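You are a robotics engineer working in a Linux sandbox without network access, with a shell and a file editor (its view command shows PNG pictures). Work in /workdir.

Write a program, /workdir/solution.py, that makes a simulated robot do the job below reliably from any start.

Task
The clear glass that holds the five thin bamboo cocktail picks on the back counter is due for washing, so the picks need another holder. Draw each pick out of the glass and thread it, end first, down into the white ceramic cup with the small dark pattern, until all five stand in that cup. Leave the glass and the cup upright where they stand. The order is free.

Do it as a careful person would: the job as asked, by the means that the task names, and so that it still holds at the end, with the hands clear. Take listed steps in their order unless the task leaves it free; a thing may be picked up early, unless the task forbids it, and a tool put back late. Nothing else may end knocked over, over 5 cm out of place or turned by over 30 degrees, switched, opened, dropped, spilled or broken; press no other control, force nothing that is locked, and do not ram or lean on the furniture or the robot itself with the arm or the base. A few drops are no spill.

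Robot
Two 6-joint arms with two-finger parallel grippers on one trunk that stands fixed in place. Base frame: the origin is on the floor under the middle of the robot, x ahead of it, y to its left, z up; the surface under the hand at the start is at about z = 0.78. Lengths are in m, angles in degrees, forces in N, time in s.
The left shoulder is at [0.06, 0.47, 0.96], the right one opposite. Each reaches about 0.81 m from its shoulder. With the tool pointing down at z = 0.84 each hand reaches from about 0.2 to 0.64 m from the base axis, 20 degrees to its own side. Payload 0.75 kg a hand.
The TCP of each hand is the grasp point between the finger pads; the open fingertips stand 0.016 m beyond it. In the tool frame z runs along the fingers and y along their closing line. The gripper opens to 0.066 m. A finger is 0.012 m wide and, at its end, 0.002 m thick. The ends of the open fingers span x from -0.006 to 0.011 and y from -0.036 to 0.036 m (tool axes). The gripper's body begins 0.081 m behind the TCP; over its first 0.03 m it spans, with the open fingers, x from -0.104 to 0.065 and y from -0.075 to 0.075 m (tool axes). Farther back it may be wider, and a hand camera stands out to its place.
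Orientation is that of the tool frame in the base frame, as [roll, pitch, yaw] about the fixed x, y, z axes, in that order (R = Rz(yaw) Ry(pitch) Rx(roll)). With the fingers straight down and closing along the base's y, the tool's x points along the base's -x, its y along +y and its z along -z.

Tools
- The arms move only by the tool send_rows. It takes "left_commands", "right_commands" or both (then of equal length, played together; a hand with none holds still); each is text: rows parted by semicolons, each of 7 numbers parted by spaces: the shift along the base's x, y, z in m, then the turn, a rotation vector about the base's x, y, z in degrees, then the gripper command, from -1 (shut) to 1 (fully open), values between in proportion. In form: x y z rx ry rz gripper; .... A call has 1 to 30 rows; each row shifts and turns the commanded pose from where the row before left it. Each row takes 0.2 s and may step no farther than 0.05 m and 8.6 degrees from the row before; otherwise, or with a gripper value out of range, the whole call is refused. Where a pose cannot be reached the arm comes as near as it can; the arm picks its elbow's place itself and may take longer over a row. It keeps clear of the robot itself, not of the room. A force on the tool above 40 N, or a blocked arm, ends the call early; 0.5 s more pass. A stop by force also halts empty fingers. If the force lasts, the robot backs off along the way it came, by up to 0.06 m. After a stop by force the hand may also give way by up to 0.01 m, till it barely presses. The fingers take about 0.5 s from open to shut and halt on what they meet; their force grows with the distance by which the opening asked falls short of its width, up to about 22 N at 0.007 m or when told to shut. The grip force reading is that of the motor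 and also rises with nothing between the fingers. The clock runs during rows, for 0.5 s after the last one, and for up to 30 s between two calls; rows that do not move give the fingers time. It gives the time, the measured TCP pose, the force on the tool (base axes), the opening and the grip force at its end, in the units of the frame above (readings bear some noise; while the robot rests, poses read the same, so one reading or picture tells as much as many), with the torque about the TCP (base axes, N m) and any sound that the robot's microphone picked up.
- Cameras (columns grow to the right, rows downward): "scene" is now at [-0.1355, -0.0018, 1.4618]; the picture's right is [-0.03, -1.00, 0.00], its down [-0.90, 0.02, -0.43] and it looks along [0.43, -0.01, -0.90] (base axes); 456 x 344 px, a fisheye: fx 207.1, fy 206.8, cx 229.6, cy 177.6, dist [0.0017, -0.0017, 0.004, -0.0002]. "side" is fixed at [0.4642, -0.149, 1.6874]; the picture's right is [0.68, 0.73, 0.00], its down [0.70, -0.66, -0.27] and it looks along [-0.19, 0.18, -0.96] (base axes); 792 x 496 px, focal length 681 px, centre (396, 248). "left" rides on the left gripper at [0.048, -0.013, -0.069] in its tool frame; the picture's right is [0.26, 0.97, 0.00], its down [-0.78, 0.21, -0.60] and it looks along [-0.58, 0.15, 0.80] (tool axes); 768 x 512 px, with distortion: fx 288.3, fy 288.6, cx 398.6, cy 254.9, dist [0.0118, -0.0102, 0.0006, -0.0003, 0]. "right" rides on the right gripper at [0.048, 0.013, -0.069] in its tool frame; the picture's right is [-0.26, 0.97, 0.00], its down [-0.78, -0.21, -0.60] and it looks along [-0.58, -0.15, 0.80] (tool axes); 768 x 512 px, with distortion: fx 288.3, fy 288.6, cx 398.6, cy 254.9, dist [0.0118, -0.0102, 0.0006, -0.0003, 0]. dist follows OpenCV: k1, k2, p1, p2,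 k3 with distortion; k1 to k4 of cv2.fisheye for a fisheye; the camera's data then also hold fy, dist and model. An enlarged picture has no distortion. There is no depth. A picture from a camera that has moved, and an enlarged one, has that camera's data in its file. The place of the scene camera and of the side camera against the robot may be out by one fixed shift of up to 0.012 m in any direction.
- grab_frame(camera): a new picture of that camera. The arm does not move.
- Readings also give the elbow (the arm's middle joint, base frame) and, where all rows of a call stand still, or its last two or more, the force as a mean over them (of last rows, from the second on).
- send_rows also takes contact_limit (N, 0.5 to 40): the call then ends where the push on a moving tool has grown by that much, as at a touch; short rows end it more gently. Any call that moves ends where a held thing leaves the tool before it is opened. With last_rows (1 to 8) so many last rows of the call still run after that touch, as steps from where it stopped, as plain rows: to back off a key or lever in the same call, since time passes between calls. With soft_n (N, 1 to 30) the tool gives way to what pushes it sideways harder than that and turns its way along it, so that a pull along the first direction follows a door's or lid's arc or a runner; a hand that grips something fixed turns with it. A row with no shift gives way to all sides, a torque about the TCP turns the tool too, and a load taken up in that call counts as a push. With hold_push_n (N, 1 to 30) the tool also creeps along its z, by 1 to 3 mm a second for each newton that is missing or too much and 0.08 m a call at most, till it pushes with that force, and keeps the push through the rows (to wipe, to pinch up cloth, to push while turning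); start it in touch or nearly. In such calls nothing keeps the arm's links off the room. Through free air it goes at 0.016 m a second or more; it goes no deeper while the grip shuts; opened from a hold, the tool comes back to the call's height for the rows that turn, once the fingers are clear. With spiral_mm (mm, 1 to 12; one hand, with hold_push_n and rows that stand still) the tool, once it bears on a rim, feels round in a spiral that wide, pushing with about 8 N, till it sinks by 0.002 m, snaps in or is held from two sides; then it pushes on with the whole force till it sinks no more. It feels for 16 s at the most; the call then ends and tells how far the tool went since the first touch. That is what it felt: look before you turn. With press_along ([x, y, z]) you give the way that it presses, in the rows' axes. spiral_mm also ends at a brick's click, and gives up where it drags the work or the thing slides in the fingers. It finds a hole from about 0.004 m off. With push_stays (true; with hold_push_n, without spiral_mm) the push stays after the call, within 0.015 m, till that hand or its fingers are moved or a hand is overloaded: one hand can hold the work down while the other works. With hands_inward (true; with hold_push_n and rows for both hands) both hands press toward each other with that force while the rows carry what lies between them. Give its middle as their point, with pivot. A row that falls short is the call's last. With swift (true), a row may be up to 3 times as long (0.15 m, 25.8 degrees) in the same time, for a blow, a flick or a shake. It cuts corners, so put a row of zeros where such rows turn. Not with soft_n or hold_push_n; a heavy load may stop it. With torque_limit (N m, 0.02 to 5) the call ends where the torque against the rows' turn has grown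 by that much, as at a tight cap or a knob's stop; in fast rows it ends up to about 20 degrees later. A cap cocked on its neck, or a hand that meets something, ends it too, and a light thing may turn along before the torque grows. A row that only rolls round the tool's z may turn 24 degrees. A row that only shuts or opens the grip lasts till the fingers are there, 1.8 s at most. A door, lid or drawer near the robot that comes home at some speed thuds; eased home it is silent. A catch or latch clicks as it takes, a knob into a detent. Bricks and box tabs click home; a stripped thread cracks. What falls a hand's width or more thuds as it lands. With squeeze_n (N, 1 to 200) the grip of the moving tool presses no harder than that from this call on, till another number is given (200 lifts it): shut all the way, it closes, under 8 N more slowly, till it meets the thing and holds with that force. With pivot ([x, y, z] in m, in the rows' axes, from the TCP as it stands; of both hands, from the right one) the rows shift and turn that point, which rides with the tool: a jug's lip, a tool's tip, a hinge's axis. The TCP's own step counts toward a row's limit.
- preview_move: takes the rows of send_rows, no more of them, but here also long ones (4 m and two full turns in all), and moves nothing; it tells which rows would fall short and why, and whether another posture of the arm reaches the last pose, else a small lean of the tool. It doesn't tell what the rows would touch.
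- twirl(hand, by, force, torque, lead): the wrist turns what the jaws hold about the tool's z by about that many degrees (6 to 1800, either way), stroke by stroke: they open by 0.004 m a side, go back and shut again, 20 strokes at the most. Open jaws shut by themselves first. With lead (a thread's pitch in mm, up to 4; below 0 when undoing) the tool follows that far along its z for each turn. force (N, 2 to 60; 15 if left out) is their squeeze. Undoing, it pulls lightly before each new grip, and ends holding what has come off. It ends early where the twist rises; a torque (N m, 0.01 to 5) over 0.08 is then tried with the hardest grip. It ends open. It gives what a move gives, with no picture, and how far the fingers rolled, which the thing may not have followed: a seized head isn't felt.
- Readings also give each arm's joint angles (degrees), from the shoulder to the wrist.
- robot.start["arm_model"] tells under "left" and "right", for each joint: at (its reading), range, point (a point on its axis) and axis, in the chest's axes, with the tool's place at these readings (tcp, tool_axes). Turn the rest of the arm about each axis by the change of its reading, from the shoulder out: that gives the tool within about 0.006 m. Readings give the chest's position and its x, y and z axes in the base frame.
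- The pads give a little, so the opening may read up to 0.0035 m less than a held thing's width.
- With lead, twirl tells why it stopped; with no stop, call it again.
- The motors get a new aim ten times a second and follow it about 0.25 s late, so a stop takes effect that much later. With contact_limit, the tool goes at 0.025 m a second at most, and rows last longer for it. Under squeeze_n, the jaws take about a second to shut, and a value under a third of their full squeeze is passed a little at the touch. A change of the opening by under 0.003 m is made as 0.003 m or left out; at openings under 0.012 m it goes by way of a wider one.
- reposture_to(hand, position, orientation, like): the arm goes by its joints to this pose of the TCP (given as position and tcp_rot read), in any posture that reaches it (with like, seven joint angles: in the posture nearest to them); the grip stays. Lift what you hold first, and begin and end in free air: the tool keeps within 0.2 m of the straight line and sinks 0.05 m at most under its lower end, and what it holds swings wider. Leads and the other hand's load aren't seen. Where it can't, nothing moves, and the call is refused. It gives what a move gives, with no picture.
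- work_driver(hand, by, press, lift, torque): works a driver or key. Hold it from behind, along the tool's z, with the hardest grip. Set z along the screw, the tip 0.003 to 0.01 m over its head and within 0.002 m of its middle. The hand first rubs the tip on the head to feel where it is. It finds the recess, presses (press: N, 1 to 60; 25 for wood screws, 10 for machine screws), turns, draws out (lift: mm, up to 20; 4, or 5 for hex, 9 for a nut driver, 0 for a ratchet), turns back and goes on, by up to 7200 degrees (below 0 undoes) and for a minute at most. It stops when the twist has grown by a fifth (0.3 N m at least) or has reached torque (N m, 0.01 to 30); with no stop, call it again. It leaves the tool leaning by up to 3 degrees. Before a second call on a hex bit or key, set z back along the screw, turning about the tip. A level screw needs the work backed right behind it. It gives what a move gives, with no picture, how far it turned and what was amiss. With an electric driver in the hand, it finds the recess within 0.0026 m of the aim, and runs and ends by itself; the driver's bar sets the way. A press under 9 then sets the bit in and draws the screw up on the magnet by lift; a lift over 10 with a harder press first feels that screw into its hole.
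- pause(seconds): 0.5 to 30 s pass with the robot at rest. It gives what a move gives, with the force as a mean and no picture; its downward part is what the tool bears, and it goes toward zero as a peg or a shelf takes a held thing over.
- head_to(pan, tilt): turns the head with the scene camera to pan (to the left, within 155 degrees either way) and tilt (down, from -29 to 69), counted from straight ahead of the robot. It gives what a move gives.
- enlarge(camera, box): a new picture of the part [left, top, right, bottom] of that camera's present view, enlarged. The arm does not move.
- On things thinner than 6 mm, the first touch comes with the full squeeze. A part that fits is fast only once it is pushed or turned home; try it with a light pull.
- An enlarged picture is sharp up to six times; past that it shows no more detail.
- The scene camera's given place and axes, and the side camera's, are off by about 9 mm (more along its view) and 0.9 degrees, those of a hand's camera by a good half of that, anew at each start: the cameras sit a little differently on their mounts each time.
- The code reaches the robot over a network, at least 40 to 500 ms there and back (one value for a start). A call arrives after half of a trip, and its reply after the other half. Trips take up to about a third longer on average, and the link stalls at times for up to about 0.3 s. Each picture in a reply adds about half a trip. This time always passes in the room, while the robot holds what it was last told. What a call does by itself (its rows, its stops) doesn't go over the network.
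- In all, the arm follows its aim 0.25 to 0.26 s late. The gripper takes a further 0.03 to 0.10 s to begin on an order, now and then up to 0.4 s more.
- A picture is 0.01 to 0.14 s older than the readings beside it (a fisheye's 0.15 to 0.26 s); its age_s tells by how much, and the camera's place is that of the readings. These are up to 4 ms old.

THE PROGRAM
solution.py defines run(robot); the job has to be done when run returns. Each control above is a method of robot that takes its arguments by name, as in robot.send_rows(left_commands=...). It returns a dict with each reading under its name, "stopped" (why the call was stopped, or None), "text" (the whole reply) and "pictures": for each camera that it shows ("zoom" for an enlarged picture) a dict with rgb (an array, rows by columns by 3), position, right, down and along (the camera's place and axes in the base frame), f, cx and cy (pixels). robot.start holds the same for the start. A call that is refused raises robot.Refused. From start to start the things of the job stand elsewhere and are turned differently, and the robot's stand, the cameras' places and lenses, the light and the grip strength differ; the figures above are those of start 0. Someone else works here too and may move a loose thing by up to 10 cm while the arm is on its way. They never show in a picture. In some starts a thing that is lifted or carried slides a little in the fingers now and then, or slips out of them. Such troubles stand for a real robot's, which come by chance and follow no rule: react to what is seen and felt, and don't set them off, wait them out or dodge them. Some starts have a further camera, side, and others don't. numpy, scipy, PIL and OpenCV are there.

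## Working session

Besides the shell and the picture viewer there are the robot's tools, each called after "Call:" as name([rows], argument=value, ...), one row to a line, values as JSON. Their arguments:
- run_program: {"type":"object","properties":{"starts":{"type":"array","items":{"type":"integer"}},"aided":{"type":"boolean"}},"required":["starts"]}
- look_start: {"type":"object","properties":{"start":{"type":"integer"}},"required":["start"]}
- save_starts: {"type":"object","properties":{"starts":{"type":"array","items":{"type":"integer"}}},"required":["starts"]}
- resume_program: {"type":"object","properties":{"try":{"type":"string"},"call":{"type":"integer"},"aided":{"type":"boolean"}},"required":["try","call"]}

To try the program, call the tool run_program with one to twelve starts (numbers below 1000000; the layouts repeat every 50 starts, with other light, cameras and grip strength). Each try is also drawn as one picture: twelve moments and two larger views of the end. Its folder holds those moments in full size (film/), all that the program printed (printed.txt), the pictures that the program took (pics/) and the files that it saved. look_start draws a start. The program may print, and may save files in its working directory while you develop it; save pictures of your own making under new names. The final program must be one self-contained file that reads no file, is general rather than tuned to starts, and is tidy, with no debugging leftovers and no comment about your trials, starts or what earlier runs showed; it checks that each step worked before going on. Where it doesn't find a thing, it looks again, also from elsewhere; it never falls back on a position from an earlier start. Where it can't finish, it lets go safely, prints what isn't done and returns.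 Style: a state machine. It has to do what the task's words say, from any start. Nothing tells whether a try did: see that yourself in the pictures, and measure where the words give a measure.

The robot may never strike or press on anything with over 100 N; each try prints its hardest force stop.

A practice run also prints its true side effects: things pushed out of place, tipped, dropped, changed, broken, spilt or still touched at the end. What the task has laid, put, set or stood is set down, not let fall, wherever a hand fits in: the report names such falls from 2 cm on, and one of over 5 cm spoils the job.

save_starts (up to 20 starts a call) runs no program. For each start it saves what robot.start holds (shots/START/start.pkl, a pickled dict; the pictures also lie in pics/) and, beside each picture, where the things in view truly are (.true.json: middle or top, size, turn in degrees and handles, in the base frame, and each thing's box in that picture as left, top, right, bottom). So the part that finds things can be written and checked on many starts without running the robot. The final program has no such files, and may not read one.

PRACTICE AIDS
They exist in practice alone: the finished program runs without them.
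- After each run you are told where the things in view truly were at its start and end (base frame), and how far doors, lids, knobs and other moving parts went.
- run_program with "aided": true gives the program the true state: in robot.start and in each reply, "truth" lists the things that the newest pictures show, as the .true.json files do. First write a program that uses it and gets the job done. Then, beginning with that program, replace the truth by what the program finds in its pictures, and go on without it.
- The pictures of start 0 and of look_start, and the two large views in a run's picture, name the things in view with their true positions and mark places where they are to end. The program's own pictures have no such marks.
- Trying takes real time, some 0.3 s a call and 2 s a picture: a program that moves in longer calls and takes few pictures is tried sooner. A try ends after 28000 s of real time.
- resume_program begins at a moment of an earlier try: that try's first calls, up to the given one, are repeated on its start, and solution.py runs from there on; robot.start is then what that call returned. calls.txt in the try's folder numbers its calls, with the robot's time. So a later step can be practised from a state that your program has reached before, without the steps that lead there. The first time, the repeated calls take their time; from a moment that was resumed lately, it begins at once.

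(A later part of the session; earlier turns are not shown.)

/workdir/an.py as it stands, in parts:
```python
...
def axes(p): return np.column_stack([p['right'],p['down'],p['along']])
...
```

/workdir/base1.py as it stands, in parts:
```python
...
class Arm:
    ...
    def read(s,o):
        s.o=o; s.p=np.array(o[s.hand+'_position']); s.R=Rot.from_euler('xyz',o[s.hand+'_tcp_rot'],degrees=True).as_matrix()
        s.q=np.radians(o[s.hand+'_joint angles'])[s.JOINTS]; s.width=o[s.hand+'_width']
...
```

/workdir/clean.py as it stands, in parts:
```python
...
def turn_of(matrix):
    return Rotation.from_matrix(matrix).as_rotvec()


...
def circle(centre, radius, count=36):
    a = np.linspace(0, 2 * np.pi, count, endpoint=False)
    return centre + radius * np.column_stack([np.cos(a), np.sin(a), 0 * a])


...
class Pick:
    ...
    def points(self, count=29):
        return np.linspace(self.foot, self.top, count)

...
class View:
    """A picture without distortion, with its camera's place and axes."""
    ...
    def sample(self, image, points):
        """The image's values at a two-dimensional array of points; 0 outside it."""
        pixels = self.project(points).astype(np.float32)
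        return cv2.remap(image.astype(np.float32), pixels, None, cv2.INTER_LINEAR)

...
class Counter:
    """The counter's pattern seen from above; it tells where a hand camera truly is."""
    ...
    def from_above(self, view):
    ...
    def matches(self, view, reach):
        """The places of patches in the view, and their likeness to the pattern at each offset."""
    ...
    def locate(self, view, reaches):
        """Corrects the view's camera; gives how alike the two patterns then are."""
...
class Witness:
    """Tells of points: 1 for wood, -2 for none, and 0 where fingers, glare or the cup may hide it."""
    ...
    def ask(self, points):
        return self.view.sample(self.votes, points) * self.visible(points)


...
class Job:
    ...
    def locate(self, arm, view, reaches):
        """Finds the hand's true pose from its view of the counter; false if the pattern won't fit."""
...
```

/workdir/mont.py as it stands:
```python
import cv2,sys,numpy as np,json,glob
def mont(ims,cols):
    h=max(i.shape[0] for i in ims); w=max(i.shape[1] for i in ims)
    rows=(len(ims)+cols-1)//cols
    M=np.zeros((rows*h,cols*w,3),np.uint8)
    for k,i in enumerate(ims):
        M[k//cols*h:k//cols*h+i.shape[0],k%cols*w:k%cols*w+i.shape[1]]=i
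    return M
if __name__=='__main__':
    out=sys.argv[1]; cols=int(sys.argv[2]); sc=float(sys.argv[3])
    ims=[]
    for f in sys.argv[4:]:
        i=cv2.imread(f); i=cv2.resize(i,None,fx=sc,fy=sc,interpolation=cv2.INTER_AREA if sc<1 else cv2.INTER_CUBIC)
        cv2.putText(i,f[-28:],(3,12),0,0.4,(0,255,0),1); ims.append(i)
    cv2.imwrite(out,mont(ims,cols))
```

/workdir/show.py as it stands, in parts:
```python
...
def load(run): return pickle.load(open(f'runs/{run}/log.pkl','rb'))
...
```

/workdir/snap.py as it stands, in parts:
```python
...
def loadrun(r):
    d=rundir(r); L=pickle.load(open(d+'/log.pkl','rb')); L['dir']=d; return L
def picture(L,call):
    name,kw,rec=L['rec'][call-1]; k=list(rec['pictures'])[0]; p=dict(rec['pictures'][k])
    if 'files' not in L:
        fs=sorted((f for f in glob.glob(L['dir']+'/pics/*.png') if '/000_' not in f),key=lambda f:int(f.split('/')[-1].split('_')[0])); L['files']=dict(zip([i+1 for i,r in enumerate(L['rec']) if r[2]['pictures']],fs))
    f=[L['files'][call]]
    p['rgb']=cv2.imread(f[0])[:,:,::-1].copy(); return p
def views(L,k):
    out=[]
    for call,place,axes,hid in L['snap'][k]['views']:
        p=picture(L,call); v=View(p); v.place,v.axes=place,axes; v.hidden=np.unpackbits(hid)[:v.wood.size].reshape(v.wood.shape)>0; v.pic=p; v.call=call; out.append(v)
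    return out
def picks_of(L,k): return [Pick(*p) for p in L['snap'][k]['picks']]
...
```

Call:
run_program(starts=[24,25,26,27,28,29,50,51,52,53,64,76])

```text
start 24: the program ran to its end; ended at 256 s after 147 calls; force stops 0; side effects: none; picture: runs/016_start24/film.png
truly, at the start (base frame, m): bamboo pick middle [0.349, 0.01, 0.858], turned 116.0 degrees; patterned cup middle [0.264, 0.064, 0.832], turned -80.0 degrees; bamboo pick middle [0.371, 0.01, 0.858], turned 65.0 degrees; bamboo pick middle [0.385, -0.007, 0.858], turned 13.0 degrees; bamboo pick middle [0.38, -0.029, 0.858], turned -38.0 degrees; bamboo pick middle [0.36, -0.039, 0.858], turned -90.0 degrees; garnish jar middle [0.36, -0.218, 0.842], turned 60.0 degrees; water glass middle [0.36, -0.013, 0.833], turned -90.0 degrees; garnish jar middle [0.37, -0.345, 0.837], turned 80.0 degrees; syrup squeeze bottle middle [0.5, -0.282, 0.897], turned -90.0 degrees; garnish jar middle [0.38, -0.424, 0.835], turned -90.0 degrees
truly, at the end (base frame, m): bamboo pick middle [0.275, 0.039, 0.857], turned 117.0 degrees; patterned cup middle [0.264, 0.064, 0.832], turned -80.0 degrees; bamboo pick middle [0.284, 0.082, 0.857], turned 67.0 degrees; bamboo pick middle [0.291, 0.057, 0.856], turned 65.0 degrees; bamboo pick middle [0.242, 0.081, 0.856], turned -115.0 degrees; bamboo pick middle [0.238, 0.053, 0.856], turned -109.0 degrees; garnish jar middle [0.37, -0.345, 0.837], turned 80.0 degrees; garnish jar middle [0.38, -0.424, 0.835], turned -90.0 degrees; garnish jar middle [0.36, -0.218, 0.842], turned 60.0 degrees; syrup squeeze bottle middle [0.5, -0.282, 0.897], turned -90.0 degrees; rolled towel middle [0.36, 0.5, 0.814], turned -76.0 degrees; garnish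 jar middle [0.372, -0.516, 0.83], turned 120.0 degrees; chopping board middle [0.37, 0.42, 0.786], turned -89.0 degrees; garnish jar middle [0.56, -0.424, 0.88], turned 160.0 degrees; rocks glass middle [0.59, 0.395, 0.824], turned -90.0 degrees; rocks glass middle [0.59, 0.305, 0.824], turned -90.0 degrees
All 5 picks stand in the cup.
t=256 calls 147 set rec * * * * * fin

start 25: the program ran to its end; ended at 255 s after 147 calls; force stops 0; side effects: none; picture: runs/016_start25/film.png
truly, at the start (base frame, m): bamboo pick middle [0.449, 0.01, 0.858], turned 116.0 degrees; patterned cup middle [0.491, 0.098, 0.832], turned 101.0 degrees; bamboo pick middle [0.471, 0.01, 0.858], turned 65.0 degrees; bamboo pick middle [0.485, -0.007, 0.858], turned 13.0 degrees; bamboo pick middle [0.48, -0.029, 0.858], turned -38.0 degrees; bamboo pick middle [0.46, -0.039, 0.858], turned -90.0 degrees; garnish jar middle [0.46, -0.218, 0.842], turned 60.0 degrees; water glass middle [0.46, -0.013, 0.833], turned -90.0 degrees; garnish jar middle [0.47, -0.345, 0.837], turned 80.0 degrees; syrup squeeze bottle middle [0.6, -0.282, 0.897], turned -90.0 degrees; garnish jar middle [0.48, -0.424, 0.835], turned -90.0 degrees
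truly, at the end (base frame, m): bamboo pick middle [0.47, 0.116, 0.856], turned 142.0 degrees; patterned cup middle [0.491, 0.098, 0.832], turned 101.0 degrees; bamboo pick middle [0.518, 0.09, 0.856], turned 63.0 degrees; bamboo pick middle [0.493, 0.126, 0.856], turned -3.0 degrees; bamboo pick middle [0.501, 0.073, 0.857], turned -40.0 degrees; bamboo pick middle [0.48, 0.073, 0.856], turned -47.0 degrees; garnish jar middle [0.47, -0.345, 0.837], turned 80.0 degrees; garnish jar middle [0.48, -0.424, 0.835], turned -90.0 degrees; garnish jar middle [0.46, -0.218, 0.842], turned 60.0 degrees; garnish jar middle [0.472, -0.516, 0.83], turned 120.0 degrees; rolled towel middle [0.46, 0.5, 0.814], turned -76.0 degrees; chopping board middle [0.47, 0.42, 0.786], turned -89.0 degrees; syrup squeeze bottle middle [0.6, -0.282, 0.897], turned -90.0 degrees; garnish jar middle [0.46, -0.634, 0.822], turned 140.0 degrees; garnish jar middle [0.66, -0.424, 0.88], turned 160.0 degrees
All 5 picks stand in the cup.
t=255 calls 147 set rec * * * * * fin

start 26: the program ran to its end; ended at 307 s after 148 calls; force stops 0; side effects: none; picture: runs/016_start26/film.png
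truly, at the start (base frame, m): bamboo pick middle [0.449, -0.09, 0.858], turned 116.0 degrees; patterned cup middle [0.412, -0.013, 0.832], turned 6.0 degrees; bamboo pick middle [0.471, -0.09, 0.858], turned 65.0 degrees; bamboo pick middle [0.485, -0.107, 0.858], turned 13.0 degrees; bamboo pick middle [0.48, -0.129, 0.858], turned -38.0 degrees; bamboo pick middle [0.46, -0.139, 0.858], turned -90.0 degrees; water glass middle [0.46, -0.113, 0.833], turned -90.0 degrees; garnish jar middle [0.46, -0.318, 0.842], turned 60.0 degrees; garnish jar middle [0.47, -0.445, 0.837], turned 80.0 degrees; syrup squeeze bottle middle [0.6, -0.382, 0.897], turned -90.0 degrees; chopping board middle [0.47, 0.32, 0.786], turned -89.0 degrees
truly, at the end (base frame, m): bamboo pick middle [0.397, 0.012, 0.856], turned 51.0 degrees; patterned cup middle [0.412, -0.013, 0.832], turned 6.0 degrees; bamboo pick middle [0.432, 0.005, 0.856], turned 51.0 degrees; bamboo pick middle [0.423, -0.037, 0.856], turned 41.0 degrees; bamboo pick middle [0.385, -0.014, 0.856], turned 58.0 degrees; bamboo pick middle [0.395, -0.033, 0.856], turned -125.0 degrees; garnish jar middle [0.46, -0.318, 0.842], turned 60.0 degrees; garnish jar middle [0.47, -0.445, 0.837], turned 80.0 degrees; rolled towel middle [0.46, 0.4, 0.814], turned -76.0 degrees; chopping board middle [0.47, 0.32, 0.786], turned -89.0 degrees; garnish jar middle [0.48, -0.524, 0.835], turned -90.0 degrees; syrup squeeze bottle middle [0.6, -0.382, 0.897], turned -90.0 degrees; water glass middle [0.46, -0.113, 0.833], turned -90.0 degrees; garnish jar middle [0.472, -0.616, 0.83], turned 120.0 degrees
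All 5 picks stand in the cup.
t=307 calls 148 set rec * * * * * fin

start 27: the program ran to its end; ended at 337 s after 160 calls; force stops 0; side effects: none; picture: runs/016_start27/film.png
truly, at the start (base frame, m): bamboo pick middle [0.399, -0.09, 0.858], turned 116.0 degrees; patterned cup middle [0.406, 0.012, 0.832], turned 1.0 degrees; bamboo pick middle [0.421, -0.09, 0.858], turned 65.0 degrees; bamboo pick middle [0.435, -0.107, 0.858], turned 13.0 degrees; bamboo pick middle [0.43, -0.129, 0.858], turned -38.0 degrees; bamboo pick middle [0.41, -0.139, 0.858], turned -90.0 degrees; garnish jar middle [0.41, -0.318, 0.842], turned 60.0 degrees; water glass middle [0.41, -0.113, 0.833], turned -90.0 degrees; garnish jar middle [0.42, -0.445, 0.837], turned 80.0 degrees; syrup squeeze bottle middle [0.55, -0.382, 0.897], turned -90.0 degrees; garnish jar middle [0.43, -0.524, 0.835], turned -90.0 degrees; chopping board middle [0.42, 0.32, 0.786], turned -89.0 degrees; garnish jar middle [0.61, -0.524, 0.88], turned 160.0 degrees; garnish jar middle [0.422, -0.616, 0.83], turned 120.0 degrees
truly, at the end (base frame, m): bamboo pick middle [0.387, 0.031, 0.856], turned 124.0 degrees; patterned cup middle [0.406, 0.012, 0.832], turned 1.0 degrees; bamboo pick middle [0.396, -0.014, 0.856], turned 56.0 degrees; bamboo pick middle [0.419, -0.014, 0.856], turned 22.0 degrees; bamboo pick middle [0.384, -0.005, 0.856], turned -25.0 degrees; bamboo pick middle [0.431, -0.003, 0.856], turned -127.0 degrees; garnish jar middle [0.41, -0.318, 0.842], turned 60.0 degrees; garnish jar middle [0.42, -0.445, 0.837], turned 80.0 degrees; rolled towel middle [0.41, 0.4, 0.814], turned -76.0 degrees; garnish jar middle [0.43, -0.524, 0.835], turned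 -90.0 degrees; syrup squeeze bottle middle [0.55, -0.382, 0.897], turned -90.0 degrees; chopping board middle [0.42, 0.32, 0.786], turned -89.0 degrees; water glass middle [0.41, -0.113, 0.833], turned -90.0 degrees; garnish jar middle [0.422, -0.616, 0.83], turned 120.0 degrees; garnish jar middle [0.61, -0.524, 0.88], turned 160.0 degrees; rocks glass middle [0.64, 0.385, 0.824], turned -90.0 degrees
All 5 picks stand in the cup.
t=336 calls 160 set rec * * cho app sur rec * * * fin

start 28: the program ran to its end; ended at 298 s after 147 calls; force stops 0; side effects: none; picture: runs/016_start28/film.png
truly, at the start (base frame, m): bamboo pick middle [0.449, -0.04, 0.858], turned 116.0 degrees; patterned cup middle [0.497, 0.052, 0.832], turned -84.0 degrees; bamboo pick middle [0.471, -0.04, 0.858], turned 65.0 degrees; bamboo pick middle [0.485, -0.057, 0.858], turned 13.0 degrees; bamboo pick middle [0.48, -0.079, 0.858], turned -38.0 degrees; bamboo pick middle [0.46, -0.089, 0.858], turned -90.0 degrees; garnish jar middle [0.46, -0.268, 0.842], turned 60.0 degrees; water glass middle [0.46, -0.063, 0.833], turned -90.0 degrees; garnish jar middle [0.47, -0.395, 0.837], turned 80.0 degrees; syrup squeeze bottle middle [0.6, -0.332, 0.897], turned -90.0 degrees; chopping board middle [0.47, 0.37, 0.786], turned -89.0 degrees; garnish jar middle [0.48, -0.474, 0.835], turned -90.0 degrees
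truly, at the end (base frame, m): bamboo pick middle [0.478, 0.071, 0.856], turned 140.0 degrees; patterned cup middle [0.497, 0.052, 0.832], turned -84.0 degrees; bamboo pick middle [0.492, 0.024, 0.855], turned -15.0 degrees; bamboo pick middle [0.507, 0.028, 0.857], turned 21.0 degrees; bamboo pick middle [0.469, 0.051, 0.857], turned -8.0 degrees; bamboo pick middle [0.521, 0.046, 0.856], turned -41.0 degrees; garnish jar middle [0.47, -0.395, 0.837], turned 80.0 degrees; garnish jar middle [0.46, -0.268, 0.842], turned 60.0 degrees; garnish jar middle [0.48, -0.474, 0.835], turned -90.0 degrees; rolled towel middle [0.46, 0.45, 0.814], turned -76.0 degrees; chopping board middle [0.47, 0.37, 0.786], turned -89.0 degrees; syrup squeeze bottle middle [0.6, -0.332, 0.897], turned -90.0 degrees; garnish jar middle [0.472, -0.566, 0.83], turned 120.0 degrees; garnish jar middle [0.66, -0.474, 0.88], turned 160.0 degrees; water glass middle [0.46, -0.063, 0.833], turned -90.0 degrees; garnish jar middle [0.46, -0.684, 0.822], turned 140.0 degrees
All 5 picks stand in the cup.
t=298 calls 147 set rec * * * * * fin

start 29: the program ran to its end; ended at 262 s after 147 calls; force stops 0; side effects: none; picture: runs/016_start29/film.png
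truly, at the start (base frame, m): bamboo pick middle [0.399, -0.04, 0.858], turned 116.0 degrees; patterned cup middle [0.404, 0.032, 0.832], turned 85.0 degrees; bamboo pick middle [0.421, -0.04, 0.858], turned 65.0 degrees; bamboo pick middle [0.435, -0.057, 0.858], turned 13.0 degrees; bamboo pick middle [0.43, -0.079, 0.858], turned -38.0 degrees; bamboo pick middle [0.41, -0.089, 0.858], turned -90.0 degrees; garnish jar middle [0.41, -0.268, 0.842], turned 60.0 degrees; syrup squeeze bottle middle [0.55, -0.332, 0.897], turned -90.0 degrees; garnish jar middle [0.42, -0.395, 0.837], turned 80.0 degrees; water glass middle [0.41, -0.063, 0.833], turned -90.0 degrees; garnish jar middle [0.43, -0.474, 0.835], turned -90.0 degrees; garnish jar middle [0.61, -0.474, 0.88], turned 160.0 degrees; garnish jar middle [0.422, -0.566, 0.83], turned 120.0 degrees; chopping board middle [0.42, 0.37, 0.786], turned -89.0 degrees; herb liqueur bottle middle [0.75, -0.161, 0.888], turned -103.0 degrees; gin bottle middle [0.77, -0.276, 0.908], turned -86.0 degrees
truly, at the end (base frame, m): bamboo pick middle [0.391, 0.053, 0.856], turned 137.0 degrees; patterned cup middle [0.404, 0.032, 0.832], turned 85.0 degrees; bamboo pick middle [0.39, 0.017, 0.853], turned 86.0 degrees; bamboo pick middle [0.422, 0.012, 0.855], turned 63.0 degrees; bamboo pick middle [0.38, 0.021, 0.855], turned -42.0 degrees; bamboo pick middle [0.396, 0.011, 0.854], turned -119.0 degrees; garnish jar middle [0.42, -0.395, 0.837], turned 80.0 degrees; garnish jar middle [0.41, -0.268, 0.842], turned 60.0 degrees; garnish jar middle [0.43, -0.474, 0.835], turned -90.0 degrees; rolled towel middle [0.41, 0.45, 0.814], turned -76.0 degrees; chopping board middle [0.42, 0.37, 0.786], turned -89.0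 degrees; syrup squeeze bottle middle [0.55, -0.332, 0.897], turned -90.0 degrees; garnish jar middle [0.422, -0.566, 0.83], turned 120.0 degrees; garnish jar middle [0.61, -0.474, 0.88], turned 160.0 degrees; rocks glass middle [0.64, 0.345, 0.824], turned -90.0 degrees; rocks glass middle [0.64, 0.435, 0.824], turned -90.0 degrees
All 5 picks stand in the cup.
t=262 calls 147 set rec * * * * * fin

start 50: the program ran to its end; ended at 255 s after 147 calls; force stops 0; side effects: none; picture: runs/016_start50/film.png
truly, at the start (base frame, m): bamboo pick middle [0.449, -0.09, 0.858], turned 116.0 degrees; patterned cup middle [0.447, -0.005, 0.832], turned 76.0 degrees; bamboo pick middle [0.471, -0.09, 0.858], turned 65.0 degrees; bamboo pick middle [0.485, -0.107, 0.858], turned 13.0 degrees; bamboo pick middle [0.48, -0.129, 0.858], turned -38.0 degrees; bamboo pick middle [0.46, -0.139, 0.858], turned -90.0 degrees; water glass middle [0.46, -0.113, 0.833], turned -90.0 degrees; garnish jar middle [0.46, -0.318, 0.842], turned 60.0 degrees; garnish jar middle [0.47, -0.445, 0.837], turned 80.0 degrees; chopping board middle [0.47, 0.32, 0.786], turned -89.0 degrees
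truly, at the end (base frame, m): bamboo pick middle [0.429, 0.015, 0.857], turned 130.0 degrees; patterned cup middle [0.447, -0.005, 0.832], turned 76.0 degrees; bamboo pick middle [0.435, -0.028, 0.856], turned 56.0 degrees; bamboo pick middle [0.42, -0.009, 0.857], turned 75.0 degrees; bamboo pick middle [0.427, -0.024, 0.856], turned -20.0 degrees; bamboo pick middle [0.469, -0.024, 0.857], turned -132.0 degrees; garnish jar middle [0.46, -0.318, 0.842], turned 60.0 degrees; garnish jar middle [0.47, -0.445, 0.837], turned 80.0 degrees; rolled towel middle [0.46, 0.4, 0.814], turned -76.0 degrees; garnish jar middle [0.48, -0.524, 0.835], turned -90.0 degrees; chopping board middle [0.47, 0.32, 0.786], turned -89.0 degrees; syrup squeeze bottle middle [0.6, -0.382, 0.897], turned -90.0 degrees; water glass middle [0.46, -0.113, 0.833], turned -90.0 degrees; garnish jar middle [0.472, -0.616, 0.83], turned 120.0 degrees; garnish jar middle [0.66, -0.524, 0.88], turned 160.0 degrees
All 5 picks stand in the cup.
t=255 calls 147 set rec * * * * * fin

start 51: the program ran to its end; ended at 265 s after 145 calls; force stops 0; side effects: none; picture: runs/016_start51/film.png
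truly, at the start (base frame, m): bamboo pick middle [0.449, -0.04, 0.858], turned 116.0 degrees; patterned cup middle [0.406, 0.036, 0.832], turned -89.0 degrees; bamboo pick middle [0.471, -0.04, 0.858], turned 65.0 degrees; bamboo pick middle [0.485, -0.057, 0.858], turned 13.0 degrees; bamboo pick middle [0.48, -0.079, 0.858], turned -38.0 degrees; bamboo pick middle [0.46, -0.089, 0.858], turned -90.0 degrees; garnish jar middle [0.46, -0.268, 0.842], turned 60.0 degrees; water glass middle [0.46, -0.063, 0.833], turned -90.0 degrees; garnish jar middle [0.47, -0.395, 0.837], turned 80.0 degrees; syrup squeeze bottle middle [0.6, -0.332, 0.897], turned -90.0 degrees; garnish jar middle [0.48, -0.474, 0.835], turned -90.0 degrees
truly, at the end (base frame, m): bamboo pick middle [0.421, 0.012, 0.857], turned 128.0 degrees; patterned cup middle [0.406, 0.036, 0.832], turned -89.0 degrees; bamboo pick middle [0.378, 0.028, 0.857], turned 57.0 degrees; bamboo pick middle [0.431, 0.024, 0.856], turned 54.0 degrees; bamboo pick middle [0.389, 0.017, 0.855], turned -79.0 degrees; bamboo pick middle [0.382, 0.052, 0.856], turned -125.0 degrees; garnish jar middle [0.46, -0.268, 0.842], turned 60.0 degrees; garnish jar middle [0.47, -0.395, 0.837], turned 80.0 degrees; rolled towel middle [0.46, 0.45, 0.814], turned -76.0 degrees; garnish jar middle [0.48, -0.474, 0.835], turned -90.0 degrees; chopping board middle [0.47, 0.37, 0.786], turned -89.0 degrees; syrup squeeze bottle middle [0.6, -0.332, 0.897], turned -90.0 degrees; garnish jar middle [0.472, -0.566, 0.83], turned 120.0 degrees; water glass middle [0.461, -0.063, 0.833], turned -90.0 degrees; garnish jar middle [0.66, -0.474, 0.88], turned 160.0 degrees
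All 5 picks stand in the cup.
t=264 calls 145 set rec * * * * * fin

start 52: the program ran to its end; ended at 261 s after 151 calls; force stops 0; side effects: none; picture: runs/016_start52/film.png
truly, at the start (base frame, m): bamboo pick middle [0.349, 0.01, 0.858], turned 116.0 degrees; patterned cup middle [0.352, 0.103, 0.832], turned 175.0 degrees; bamboo pick middle [0.371, 0.01, 0.858], turned 65.0 degrees; bamboo pick middle [0.385, -0.007, 0.858], turned 13.0 degrees; bamboo pick middle [0.38, -0.029, 0.858], turned -38.0 degrees; bamboo pick middle [0.36, -0.039, 0.858], turned -90.0 degrees; garnish jar middle [0.36, -0.218, 0.842], turned 60.0 degrees; water glass middle [0.36, -0.013, 0.833], turned -90.0 degrees; garnish jar middle [0.37, -0.345, 0.837], turned 80.0 degrees; syrup squeeze bottle middle [0.5, -0.282, 0.897], turned -90.0 degrees; garnish jar middle [0.38, -0.424, 0.835], turned -90.0 degrees
truly, at the end (base frame, m): bamboo pick middle [0.372, 0.084, 0.857], turned 127.0 degrees; patterned cup middle [0.352, 0.103, 0.832], turned 175.0 degrees; bamboo pick middle [0.334, 0.08, 0.856], turned 130.0 degrees; bamboo pick middle [0.362, 0.128, 0.856], turned -40.0 degrees; bamboo pick middle [0.373, 0.12, 0.856], turned -41.0 degrees; bamboo pick middle [0.333, 0.123, 0.857], turned -52.0 degrees; garnish jar middle [0.37, -0.345, 0.837], turned 80.0 degrees; garnish jar middle [0.38, -0.424, 0.835], turned -90.0 degrees; garnish jar middle [0.36, -0.218, 0.842], turned 60.0 degrees; syrup squeeze bottle middle [0.5, -0.282, 0.897], turned -90.0 degrees; garnish jar middle [0.372, -0.516, 0.83], turned 120.0 degrees; rolled towel middle [0.36, 0.5, 0.814], turned -76.0 degrees; chopping board middle [0.37, 0.42, 0.786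], turned -89.0 degrees; garnish jar middle [0.56, -0.424, 0.88], turned 160.0 degrees; rocks glass middle [0.59, 0.395, 0.824], turned -90.0 degrees; rocks glass middle [0.59, 0.305, 0.824], turned -90.0 degrees
All 5 picks stand in the cup.
t=261 calls 151 set rec * * * * * fin

start 53: the program ran to its end; ended at 258 s after 153 calls; force stops 0; side effects: none; picture: runs/016_start53/film.png
truly, at the start (base frame, m): bamboo pick middle [0.349, 0.01, 0.858], turned 116.0 degrees; patterned cup middle [0.277, 0.109, 0.832], turned -88.0 degrees; bamboo pick middle [0.371, 0.01, 0.858], turned 65.0 degrees; bamboo pick middle [0.385, -0.007, 0.858], turned 13.0 degrees; bamboo pick middle [0.38, -0.029, 0.858], turned -38.0 degrees; bamboo pick middle [0.36, -0.039, 0.858], turned -90.0 degrees; garnish jar middle [0.36, -0.218, 0.842], turned 60.0 degrees; water glass middle [0.36, -0.013, 0.833], turned -90.0 degrees; syrup squeeze bottle middle [0.5, -0.282, 0.897], turned -90.0 degrees; garnish jar middle [0.37, -0.345, 0.837], turned 80.0 degrees; garnish jar middle [0.38, -0.424, 0.835], turned -90.0 degrees; chopping board middle [0.37, 0.42, 0.786], turned -89.0 degrees; rocks glass middle [0.59, 0.305, 0.824], turned -90.0 degrees
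truly, at the end (base frame, m): bamboo pick middle [0.291, 0.084, 0.857], turned 120.0 degrees; patterned cup middle [0.277, 0.109, 0.832], turned -88.0 degrees; bamboo pick middle [0.254, 0.096, 0.857], turned 67.0 degrees; bamboo pick middle [0.3, 0.094, 0.856], turned 66.0 degrees; bamboo pick middle [0.25, 0.118, 0.856], turned -101.0 degrees; bamboo pick middle [0.262, 0.131, 0.856], turned -62.0 degrees; garnish jar middle [0.37, -0.345, 0.837], turned 80.0 degrees; garnish jar middle [0.38, -0.424, 0.835], turned -90.0 degrees; garnish jar middle [0.36, -0.218, 0.842], turned 60.0 degrees; syrup squeeze bottle middle [0.5, -0.282, 0.897], turned -90.0 degrees; rolled towel middle [0.36, 0.5, 0.814], turned -76.0 degrees; chopping board middle [0.37, 0.42, 0.786], turned -89.0 degrees; garnish jar middle [0.372, -0.516, 0.83], turned 120.0 degrees; garnish jar middle [0.56, -0.424, 0.88], turned 160.0 degrees; rocks glass middle [0.59, 0.395, 0.824], turned -90.0 degrees; rocks glass middle [0.59, 0.305, 0.824], turned -90.0 degrees
All 5 picks stand in the cup.
t=258 calls 153 set rec * * * * * fin

start 64: the program ran to its end; ended at 300 s after 149 calls; force stops 0; side effects: none; picture: runs/016_start64/film.png
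truly, at the start (base frame, m): bamboo pick middle [0.399, -0.09, 0.858], turned 116.0 degrees; patterned cup middle [0.353, 0.01, 0.832], turned 177.0 degrees; bamboo pick middle [0.421, -0.09, 0.858], turned 65.0 degrees; bamboo pick middle [0.435, -0.107, 0.858], turned 13.0 degrees; bamboo pick middle [0.43, -0.129, 0.858], turned -38.0 degrees; bamboo pick middle [0.41, -0.139, 0.858], turned -90.0 degrees; garnish jar middle [0.41, -0.318, 0.842], turned 60.0 degrees; water glass middle [0.41, -0.113, 0.833], turned -90.0 degrees; garnish jar middle [0.42, -0.445, 0.837], turned 80.0 degrees; syrup squeeze bottle middle [0.55, -0.382, 0.897], turned -90.0 degrees; chopping board middle [0.42, 0.32, 0.786], turned -89.0 degrees; rolled towel middle [0.41, 0.4, 0.814], turned -76.0 degrees; rocks glass middle [0.64, 0.205, 0.824], turned -90.0 degrees; garnish jar middle [0.43, -0.524, 0.835], turned -90.0 degrees
truly, at the end (base frame, m): bamboo pick middle [0.368, -0.011, 0.856], turned 124.0 degrees; patterned cup middle [0.353, 0.01, 0.832], turned 177.0 degrees; bamboo pick middle [0.33, -0.005, 0.856], turned 55.0 degrees; bamboo pick middle [0.345, -0.016, 0.856], turned 16.0 degrees; bamboo pick middle [0.382, 0.006, 0.856], turned 67.0 degrees; bamboo pick middle [0.342, 0.036, 0.856], turned -126.0 degrees; garnish jar middle [0.41, -0.318, 0.842], turned 60.0 degrees; garnish jar middle [0.42, -0.445, 0.837], turned 80.0 degrees; rolled towel middle [0.41, 0.4, 0.814], turned -76.0 degrees; syrup squeeze bottle middle [0.55, -0.382, 0.897], turned -90.0 degrees; garnish jar middle [0.43, -0.524, 0.835], turned -90.0 degrees; chopping board middle [0.42, 0.32, 0.786], turned -89.0 degrees; water glass middle [0.415, -0.116, 0.833], turned -89.0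 degrees; garnish jar middle [0.422, -0.616, 0.83], turned 120.0 degrees; garnish jar middle [0.61, -0.524, 0.88], turned 160.0 degrees; rocks glass middle [0.64, 0.385, 0.824], turned -90.0 degrees
All 5 picks stand in the cup.
t=300 calls 149 set rec * * * * * fin

start 76: the program ran to its end; ended at 278 s after 148 calls; force stops 0; side effects: none; picture: runs/016_start76/film.png
truly, at the start (base frame, m): bamboo pick middle [0.449, -0.09, 0.858], turned 116.0 degrees; patterned cup middle [0.412, -0.013, 0.832], turned 6.0 degrees; bamboo pick middle [0.471, -0.09, 0.858], turned 65.0 degrees; bamboo pick middle [0.485, -0.107, 0.858], turned 13.0 degrees; bamboo pick middle [0.48, -0.129, 0.858], turned -38.0 degrees; bamboo pick middle [0.46, -0.139, 0.858], turned -90.0 degrees; water glass middle [0.46, -0.113, 0.833], turned -90.0 degrees; garnish jar middle [0.46, -0.318, 0.842], turned 60.0 degrees; chopping board middle [0.47, 0.32, 0.786], turned -89.0 degrees; garnish jar middle [0.47, -0.445, 0.837], turned 80.0 degrees
truly, at the end (base frame, m): bamboo pick middle [0.428, -0.026, 0.852], turned -143.0 degrees; patterned cup middle [0.412, -0.013, 0.832], turned 6.0 degrees; bamboo pick middle [0.395, -0.034, 0.857], turned 51.0 degrees; bamboo pick middle [0.424, 0.013, 0.857], turned 61.0 degrees; bamboo pick middle [0.383, -0.016, 0.857], turned -31.0 degrees; bamboo pick middle [0.397, 0.012, 0.856], turned -130.0 degrees; garnish jar middle [0.46, -0.318, 0.842], turned 60.0 degrees; garnish jar middle [0.47, -0.445, 0.837], turned 80.0 degrees; rolled towel middle [0.46, 0.4, 0.814], turned -76.0 degrees; garnish jar middle [0.48, -0.524, 0.835], turned -90.0 degrees; chopping board middle [0.47, 0.32, 0.786],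 turned -89.0 degrees; syrup squeeze bottle middle [0.6, -0.382, 0.897], turned -90.0 degrees; water glass middle [0.46, -0.112, 0.833], turned -90.0 degrees; garnish jar middle [0.472, -0.616, 0.83], turned 120.0 degrees
All 5 picks stand in the cup.
t=278 calls 148 set rec * * * * * fin
```

```bash
cd /workdir && python3 dig.py 016 && cp -r src src_v3; grep -n -B7 -A3 'target False' runs/016_start27/log.txt | cut -c1-160; grep -n 'grip 0.0 ' runs/016_start{52,53,64,76,29}/log.txt | awk '{print $6"/"$7}' | tr '\n' ' '; python3 - <<'E'
import pickle,glob
for d in sorted(glob.glob('/workdir/runs/016*/log.pkl')):
    h=[(i+1,r['heard']) for i,(n,k,r) in enumerate(pickle.load(open(d,'rb'))['rec']) if r.get('heard')]
    if h: print(d.split('/')[-2],h)
E
```

```text
016_start24 unloc 0/40 innov<3.0 looks 11 bad 0 held 1,4,2,0,4 relz 5,4,4,0,4 r<16 n=555555
016_start25 unloc 0/40 innov<0.9 looks 11 bad 0 held 1,5,0,2,1 relz 6,6,6,5,7 r<16 n=555555
016_start26 unloc 0/40 innov<5.7 looks 10 bad 0 held 17,0,4,6,7,6 relz 2,5,4,5,5 r<16 n=555555
016_start27 unloc 0/44 innov<6.4 looks 11 bad 1 held 4,15,4,6,8 relz 7,5,3,4,4 r<18 n=5555555
016_start28 unloc 0/40 innov<2.3 looks 11 bad 0 held 0,1,2,1,0 relz 6,10,6,0,-1 r<17 n=555555
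016_start29 unloc 0/40 innov<2.1 looks 11 bad 0 held 2,11,4,2,5 relz 7,4,5,6,4 r<17 n=555555
016_start50 unloc 0/40 innov<4.9 looks 11 bad 0 held 0,11,4,3,7 relz 6,4,4,6,9 r<16 n=555555
016_start51 unloc 0/39 innov<4.7 looks 10 bad 0 held 0,14,2,1,4 relz 7,7,4,9,4 r<17 n=555555
016_start52 unloc 0/42 innov<2.3 looks 13 bad 0 held 0,3,4,5,2 relz 5,6,7,6,6 r<16 n=555555
016_start53 unloc 0/43 innov<3.8 looks 14 bad 0 held 3,5,7,2,1 relz 6,5,8,7,3 r<16 n=555555
016_start64 unloc 0/41 innov<4.6 looks 12 bad 0 held 1,4,2,4,6 relz 6,2,5,6,5 r<18 n=555555
016_start76 unloc 0/40 innov<9.3 looks 10 bad 0 held 18,0,9,4,6,4 relz 5,7,4,4,5 r<16 n=555555
140-  chose right top[ 429 -149  927] tilt 6 az -107 depth 0.014 inhand 17 misalign 1 yaw 61 clear 8.4
141-   cpu 0.0
142-APPROACH
143-   #68 t146 right move True [0.43, -0.161, 1.03] lean 23 err [ 2.   0.2 -3. ] [-0.8  1.2  0.1] sag [-0.4  0.9 -0.4  0.6  0.7 -0.2] w 0.0184
144-   #69 t148 right move True [0.43, -0.161, 0.956] lean 23 err [-2.9 -3.2 -2.6] [-0.5  0.8  0.7] sag [-0.5  0.9 -0.2  0.6  1.1 -0.6] w 0.0184
145-   #70 locate right True [0.3] off [16.5 -5.   1.9] twist [-0.3  2.3 -1.2] innov 5.4/1.5
146-   support 8 5 snap 9
147:   target False top[ 428 -149  927] tilt 6 az -108 miss [-3.4 -5.2 42.3]
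148-   cpu 0.6
149-SURVEY
150-   #71 t151 right move True [0.429, -0.184, 1.03] lean 22 err [ 1.9  1.9 -1.1] [ 0.1  0.3 -0.1] sag [-0.5  1.3 -0.6  0.7  1.3 -0.5] w 0.0184
0.0026/6.4 0.0026/4.3 0.0026/6.6 0.0026/7.3 0.0026/6.1 0.0022/14.4 0.0027/4.1 0.0022/16.2 0.0027/4.1 0.0022/18.2 0.0025/8.7 0.0021/16.8 0.0025/7.2 0.0025/7.9 0.0022/14.5 0.0025/7.5 0.0025/7.3 0.0025/7.8 0.0063/12.3 0.0025/7.8 0.0024/6.4 0.0024/8.5 0.0024/6.3 0.0064/10.7 0.0024/6.7 
```

```bash
cd /workdir && cat > t27.py <<'E'
import sys
from snap import *
run,k=sys.argv[1],int(sys.argv[2]); L=loadrun(run)
head=views(L,0)[-1]; p=picture(L,4) if L['rec'][3][2]['pictures'] else None
hv=View(p); hv.place,hv.axes=head.place,head.axes; C=Counter(hv)
v=views(L,k)[int(sys.argv[3]) if len(sys.argv)>3 else 0]
def top(v): 
    im=np.clip(np.exp(v.sample(v.light,C.GRID))*1.3,0,255).astype(np.uint8); return cv2.cvtColor(im,cv2.COLOR_GRAY2BGR)
a,b=top(hv),top(v); pat,seen=C.from_above(v); b[~seen]//=3
pl,lk=C.matches(v,0.005); r=lk.shape[1]//2
for q,l in zip(pl,lk):
    i,j=(q[:2]-C.GRID[0,0,:2])/C.CELL; di,dj=np.array(np.unravel_index(l.argmax(),l.shape))-r
    if l.max()>0.08: cv2.circle(b,(int(j),int(i)),1+int(6*l.max()),(0,255,0),1); cv2.line(b,(int(j),int(i)),(int(j+5*dj),int(i+5*di)),(0,0,255),1)
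cv2.imwrite('v/a.png',np.hstack([a[::-1,::-1],b[::-1,::-1]]))
E
python3 t27.py 016_start27 9; grep -n 'locate right' runs/016_start76/log.txt | cut -c1-110 | head -16
```

```text
14:   #11 locate right True [0.39] off [ 8.8  2.7 -3. ] twist [-1.2  0.4 -1.2] innov 9.7/1.8
17:   #13 locate right True [0.38] off [ 8.8  2.6 -3. ] twist [-1.3  0.3 -1.3] innov 0.8/0.2
35:   #18 locate right True [0.42] off [27.1 -3.5  1.6] twist [-0.6 -0.1 -1.2] innov 4.9/1.2
39:   #20 locate right True [0.39] off [27.8 -3.9  1.4] twist [-0.5 -0.  -1.2] innov 1.0/0.3
50:   #24 locate right True [0.47] off [23.4 -1.8 -2.2] twist [-1.8 -0.7 -1.2] innov 4.3/0.3
55:   #27 locate right True [0.58] off [23.4 -2.  -1.3] twist [-1.7 -0.7 -1.2] innov 1.0/0.3
70:   #35 locate right True [0.48] off [24.1 -3.6  0.9] twist [-1.8 -0.4 -1.1] innov 5.7/0.4
72:   #37 locate right True [0.43] off [23.9 -3.  -0.5] twist [-1.8 -0.8 -1.2] innov 0.9/0.2
95:   #47 locate right True [0.44] off [26.5 -4.3 -0.6] twist [-1.8 -0.6 -1.1] innov 3.3/0.2
99:   #49 locate right True [0.37] off [27.9 -4.7 -0.8] twist [-1.7 -0.6 -1. ] innov 2.3/0.2
110:   #53 locate right True [0.45] off [24.7 -2.  -1.5] twist [-1.8 -0.6 -1.2] innov 6.5/0.3
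125:   #61 locate right True [0.48] off [24.6 -3.7  1. ] twist [-1.8 -0.3 -1.1] innov 3.5/0.3
127:   #63 locate right True [0.44] off [24.1 -3.1 -0.3] twist [-1.8 -0.7 -1.1] innov 0.7/0.3
150:   #73 locate right True [0.3] off [23.8 -5.7  1. ] twist [-1.7 -0.9 -0.9] innov 5.5/1.1
154:   #75 locate right True [0.32] off [24.6 -6.1  1.8] twist [-1.7 -0.7 -1.1] innov 3.3/0.8
165:   #79 locate right True [0.53] off [24.8 -1.5 -1.6] twist [-1.7 -0.5 -1.5] innov 9.3/0.9
```

View /workdir/v/a.png

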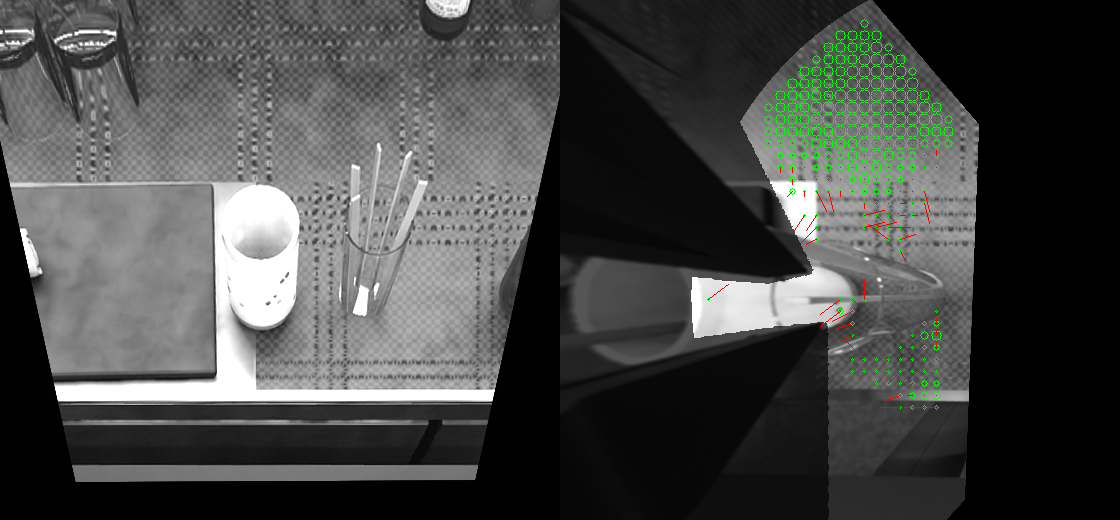

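```bash
cd /workdir && python3 - <<'E'
import pickle,glob
seen=set()
for d in glob.glob('runs/01[045]*/log.pkl'):
    L=pickle.load(open(d,'rb'))
    for T in [L['start'].get('truth',[])]+[r.get('truth',[]) for n,k,r in L['rec']]:
        for t in T:
            if 'pick' in t['name']: continue
            key=(t['name'],round(t['centre'][2]-t['size'][2]/2,3))
            if key not in seen: seen.add(key); print(key,t['centre'])
E
cat > t28.py <<'E'
# re-locate logged close views with other reach schedules
import sys
from snap import *
run=sys.argv[1]; L=loadrun(run)
head=views(L,0)[-1]; hv=View(picture(L,4)); hv.place,hv.axes=head.place,head.axes; C=Counter(hv)
for k in map(int,sys.argv[2:]):
    for reaches in ((),(0.005,),(0.01,0.005),(0.015,0.005),(0.02,0.01,0.005)):
        v=views(L,k)[0]; p0,a0=v.place.copy(),v.axes.copy(); q=C.locate(v,reaches); P=picks_of(L,k)[0]
        w=Witness(v,L['snap'][k]['cup']).ask(P.points()[None,14:-1])
        pl,lk=C.matches(v,0.005)
        print(k,reaches,'%.3f'%q,'sum %.1f'%lk[:,4,4].sum(),(v.place-p0)*1000,np.degrees(turn_of(v.axes@a0.T)),(w>.5).sum(),(w<-.5).sum())
E
python3 t28.py 016_start27 9; python3 t28.py 015_start26 1
```

```text
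('patterned cup', 0.779) [0.412, -0.013, 0.832]
('water glass', 0.78) [0.46, -0.113, 0.833]
('garnish jar', 0.779) [0.46, -0.318, 0.842]
('syrup squeeze bottle', 0.78) [0.6, -0.382, 0.897]
('chopping board', 0.78) [0.47, 0.32, 0.786]
('rolled towel', 0.792) [0.46, 0.4, 0.814]
('garnish jar', 0.78) [0.48, -0.524, 0.835]
('rocks glass', 0.78) [0.69, 0.205, 0.824]
('herb liqueur bottle', 0.78) [0.8, -0.212, 0.888]
('gin bottle', 0.78) [0.82, -0.326, 0.908]
9 () 0.301 sum 124.7 [0. 0. 0.] [0. 0. 0.] 8 5
9 (0.005,) 0.300 sum 125.0 [ 0.4 -0.1  0.3] [0.  0.1 0. ] 8 4
9 (0.01, 0.005) 0.299 sum 125.1 [ 0.7 -0.3  0.4] [0.  0.1 0.1] 9 3
9 (0.015, 0.005) 0.299 sum 125.1 [ 0.8 -0.4  0.5] [0.  0.1 0.1] 10 2
9 (0.02, 0.01, 0.005) 0.299 sum 125.1 [ 0.8 -0.4  0.4] [0.  0.1 0.1] 10 2
1 () 0.283 sum 96.6 [0. 0. 0.] [0. 0. 0.] 0 14
1 (0.005,) 0.284 sum 97.0 [ 0.4 -0.3  0.3] [0.  0.1 0. ] 0 14
1 (0.01, 0.005) 0.284 sum 97.9 [ 1.  -0.8  0.5] [0.1 0.2 0.1] 0 12
1 (0.015, 0.005) 0.284 sum 98.0 [ 1.1 -1.   0.5] [0.1 0.2 0.1] 1 9
1 (0.02, 0.01, 0.005) 0.284 sum 98.0 [ 1.2 -1.   0.5] [0.1 0.2 0.2] 2 9Traceback (most recent call last):
  File "<stdin>", line 8, in <module>
KeyError: 'size'
```

```bash
cd /workdir && python3 - <<'E'
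import glob,re,json,numpy as np
for d in sorted(glob.glob('runs/01[016]_*')):
    t=open(d+'/log.txt').read()
    c=re.findall(r'find_cup \[(.*?)\]',t)
    if len(c)<2: continue
    f=lambda s:np.array(s.split(),float)
    fs=glob.glob(d+'/*'); 
    tr=None
    for x in glob.glob(d+'/*.txt'):
        m=re.search(r'patterned cup middle \[(.*?)\]',open(x).read())
        if m: tr=np.array(eval(m[1]))[:2]*1000
    g=f(re.search(r'glass \[(.*?)\]',t)[1]) if re.search(r'glass \[(.*?)\]',t) else np.zeros(3)
    inn=[float(x) for x in re.findall(r'innov ([\d.]+)/',t)][4:]
    print(d[5:],'glass',g[:2].round(-1),'level moved',(f(c[1])-f(c[0])).round(0),'after-true',None if tr is None else (f(c[1])-tr).round(0),'innov rms %.1f'%np.sqrt(np.mean(np.square(inn or [0]))))
E
ls runs/016_start27
```

```text
010_start0 glass [ 480. -110.] level moved [15.  0.] after-true None innov rms 2.5
010_start10 glass [430. -10.] level moved [-6. -1.] after-true None innov rms 1.3
010_start4 glass [400. -10.] level moved [ 8. -2.] after-true None innov rms 0.7
010_start5 glass [360. -50.] level moved [0. 1.] after-true None innov rms 0.8
010_start6 glass [410. -10.] level moved [-5. -6.] after-true None innov rms 1.0
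010_start7 glass [ 460. -120.] level moved [20. -6.] after-true None innov rms 1.3
010_start8 glass [ 430. -120.] level moved [ 5. -6.] after-true None innov rms 2.8
010_start9 glass [430. -20.] level moved [ 4. -5.] after-true None innov rms 1.0
011_start11 glass [370. -60.] level moved [ 9. -1.] after-true None innov rms 0.6
011_start12 glass [ 420. -110.] level moved [1. 4.] after-true None innov rms 0.9
011_start13 glass [420. -60.] level moved [ 0. -5.] after-true None innov rms 1.3
011_start14 glass [ 420. -110.] level moved [14.  5.] after-true None innov rms 2.1
011_start15 glass [ 370. -120.] level moved [8. 1.] after-true None innov rms 1.0
011_start16 glass [470. -40.] level moved [-1. -4.] after-true None innov rms 1.4
011_start17 glass [410. -60.] level moved [-10.   0.] after-true None innov rms 1.2
011_start18 glass [ 440. -120.] level moved [9. 0.] after-true None innov rms 2.2
011_start19 glass [ 470. -120.] level moved [ 2. -2.] after-true None innov rms 1.9
011_start20 glass [420. -60.] level moved [-4. -4.] after-true None innov rms 1.1
011_start22 glass [370. -70.] level moved [ 0. -1.] after-true None innov rms 0.8
011_start23 glass [480. -20.] level moved [2. 4.] after-true None innov rms 1.0
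016_start24 glass [370. -20.] level moved [ 0. -4.] after-true None innov rms 1.5
016_start25 glass [480. -10.] level moved [5. 4.] after-true None innov rms 0.5
016_start26 glass [ 480. -120.] level moved [  6. -10.] after-true None innov rms 2.8
016_start27 glass [ 430. -120.] level moved [10. -2.] after-true None innov rms 2.8
016_start28 glass [470. -70.] level moved [-1.  6.] after-true None innov rms 1.0
016_start29 glass [410. -60.] level moved [14.  1.] after-true None innov rms 0.8
016_start50 glass [ 470. -120.] level moved [-1.  1.] after-true None innov rms 2.1
016_start51 glass [470. -80.] level moved [ 9. -4.] after-true None innov rms 2.0
016_start52 glass [370. -10.] level moved [10.  8.] after-true None innov rms 0.7
016_start53 glass [360. -30.] level moved [ 4. -4.] after-true None innov rms 1.5
016_start64 glass [ 440. -130.] level moved [  5. -10.] after-true None innov rms 1.6
016_start76 glass [ 490. -120.] level moved [18. -5.] after-true None innov rms 3.3
calls.txt
film
film.png
log.pkl
log.txt
pics
printed.txt
solution.py
```

```bash
cd /workdir && cat > t29.py <<'E'
# residual fields between pairs of views
import sys
from snap import *
run=sys.argv[1]; L=loadrun(run); V=views(L,0); head=V[-1]; hv=View(picture(L,4)); hv.place,hv.axes=head.place,head.axes
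def field(a,b,name):
    C=Counter(a); im=cv2.cvtColor(np.clip(np.exp(b.sample(b.light,C.GRID))*0.8,0,255).astype(np.uint8),cv2.COLOR_GRAY2BGR)
    pl,lk=C.matches(b,0.0076); r=lk.shape[1]//2
    for q,l in zip(pl,lk):
        i,j=(q[:2]-C.GRID[0,0,:2])/C.CELL; u,w=np.unravel_index(l.argmax(),l.shape)
        if l.max()<0.12 or min(u,w)==0 or max(u,w)==2*r: continue
        du=0.5*(l[u-1,w]-l[u+1,w])/(l[u-1,w]-2*l[u,w]+l[u+1,w]); dw=0.5*(l[u,w-1]-l[u,w+1])/(l[u,w-1]-2*l[u,w]+l[u,w+1])
        cv2.circle(im,(int(j),int(i)),1,(0,255,0),-1); cv2.line(im,(int(j),int(i)),(int(j+12*(w+dw-r)),int(i+12*(u+du-r))),(0,0,255),1,cv2.LINE_AA)
    im=im[::-1,::-1].copy(); cv2.putText(im,name,(3,14),0,0.5,(0,255,255),1); return im[:440,60:540]
ims=[field(hv,V[0],'head-L0'),field(hv,V[2],'head-R0'),field(V[1],V[2],'L1-R0'),field(hv,views(L,int(sys.argv[2]))[0],'head-close')]
cv2.imwrite('v/a.png',mont(ims,2))
E
python3 t29.py 016_start27 9
```

```text
(no output)
```

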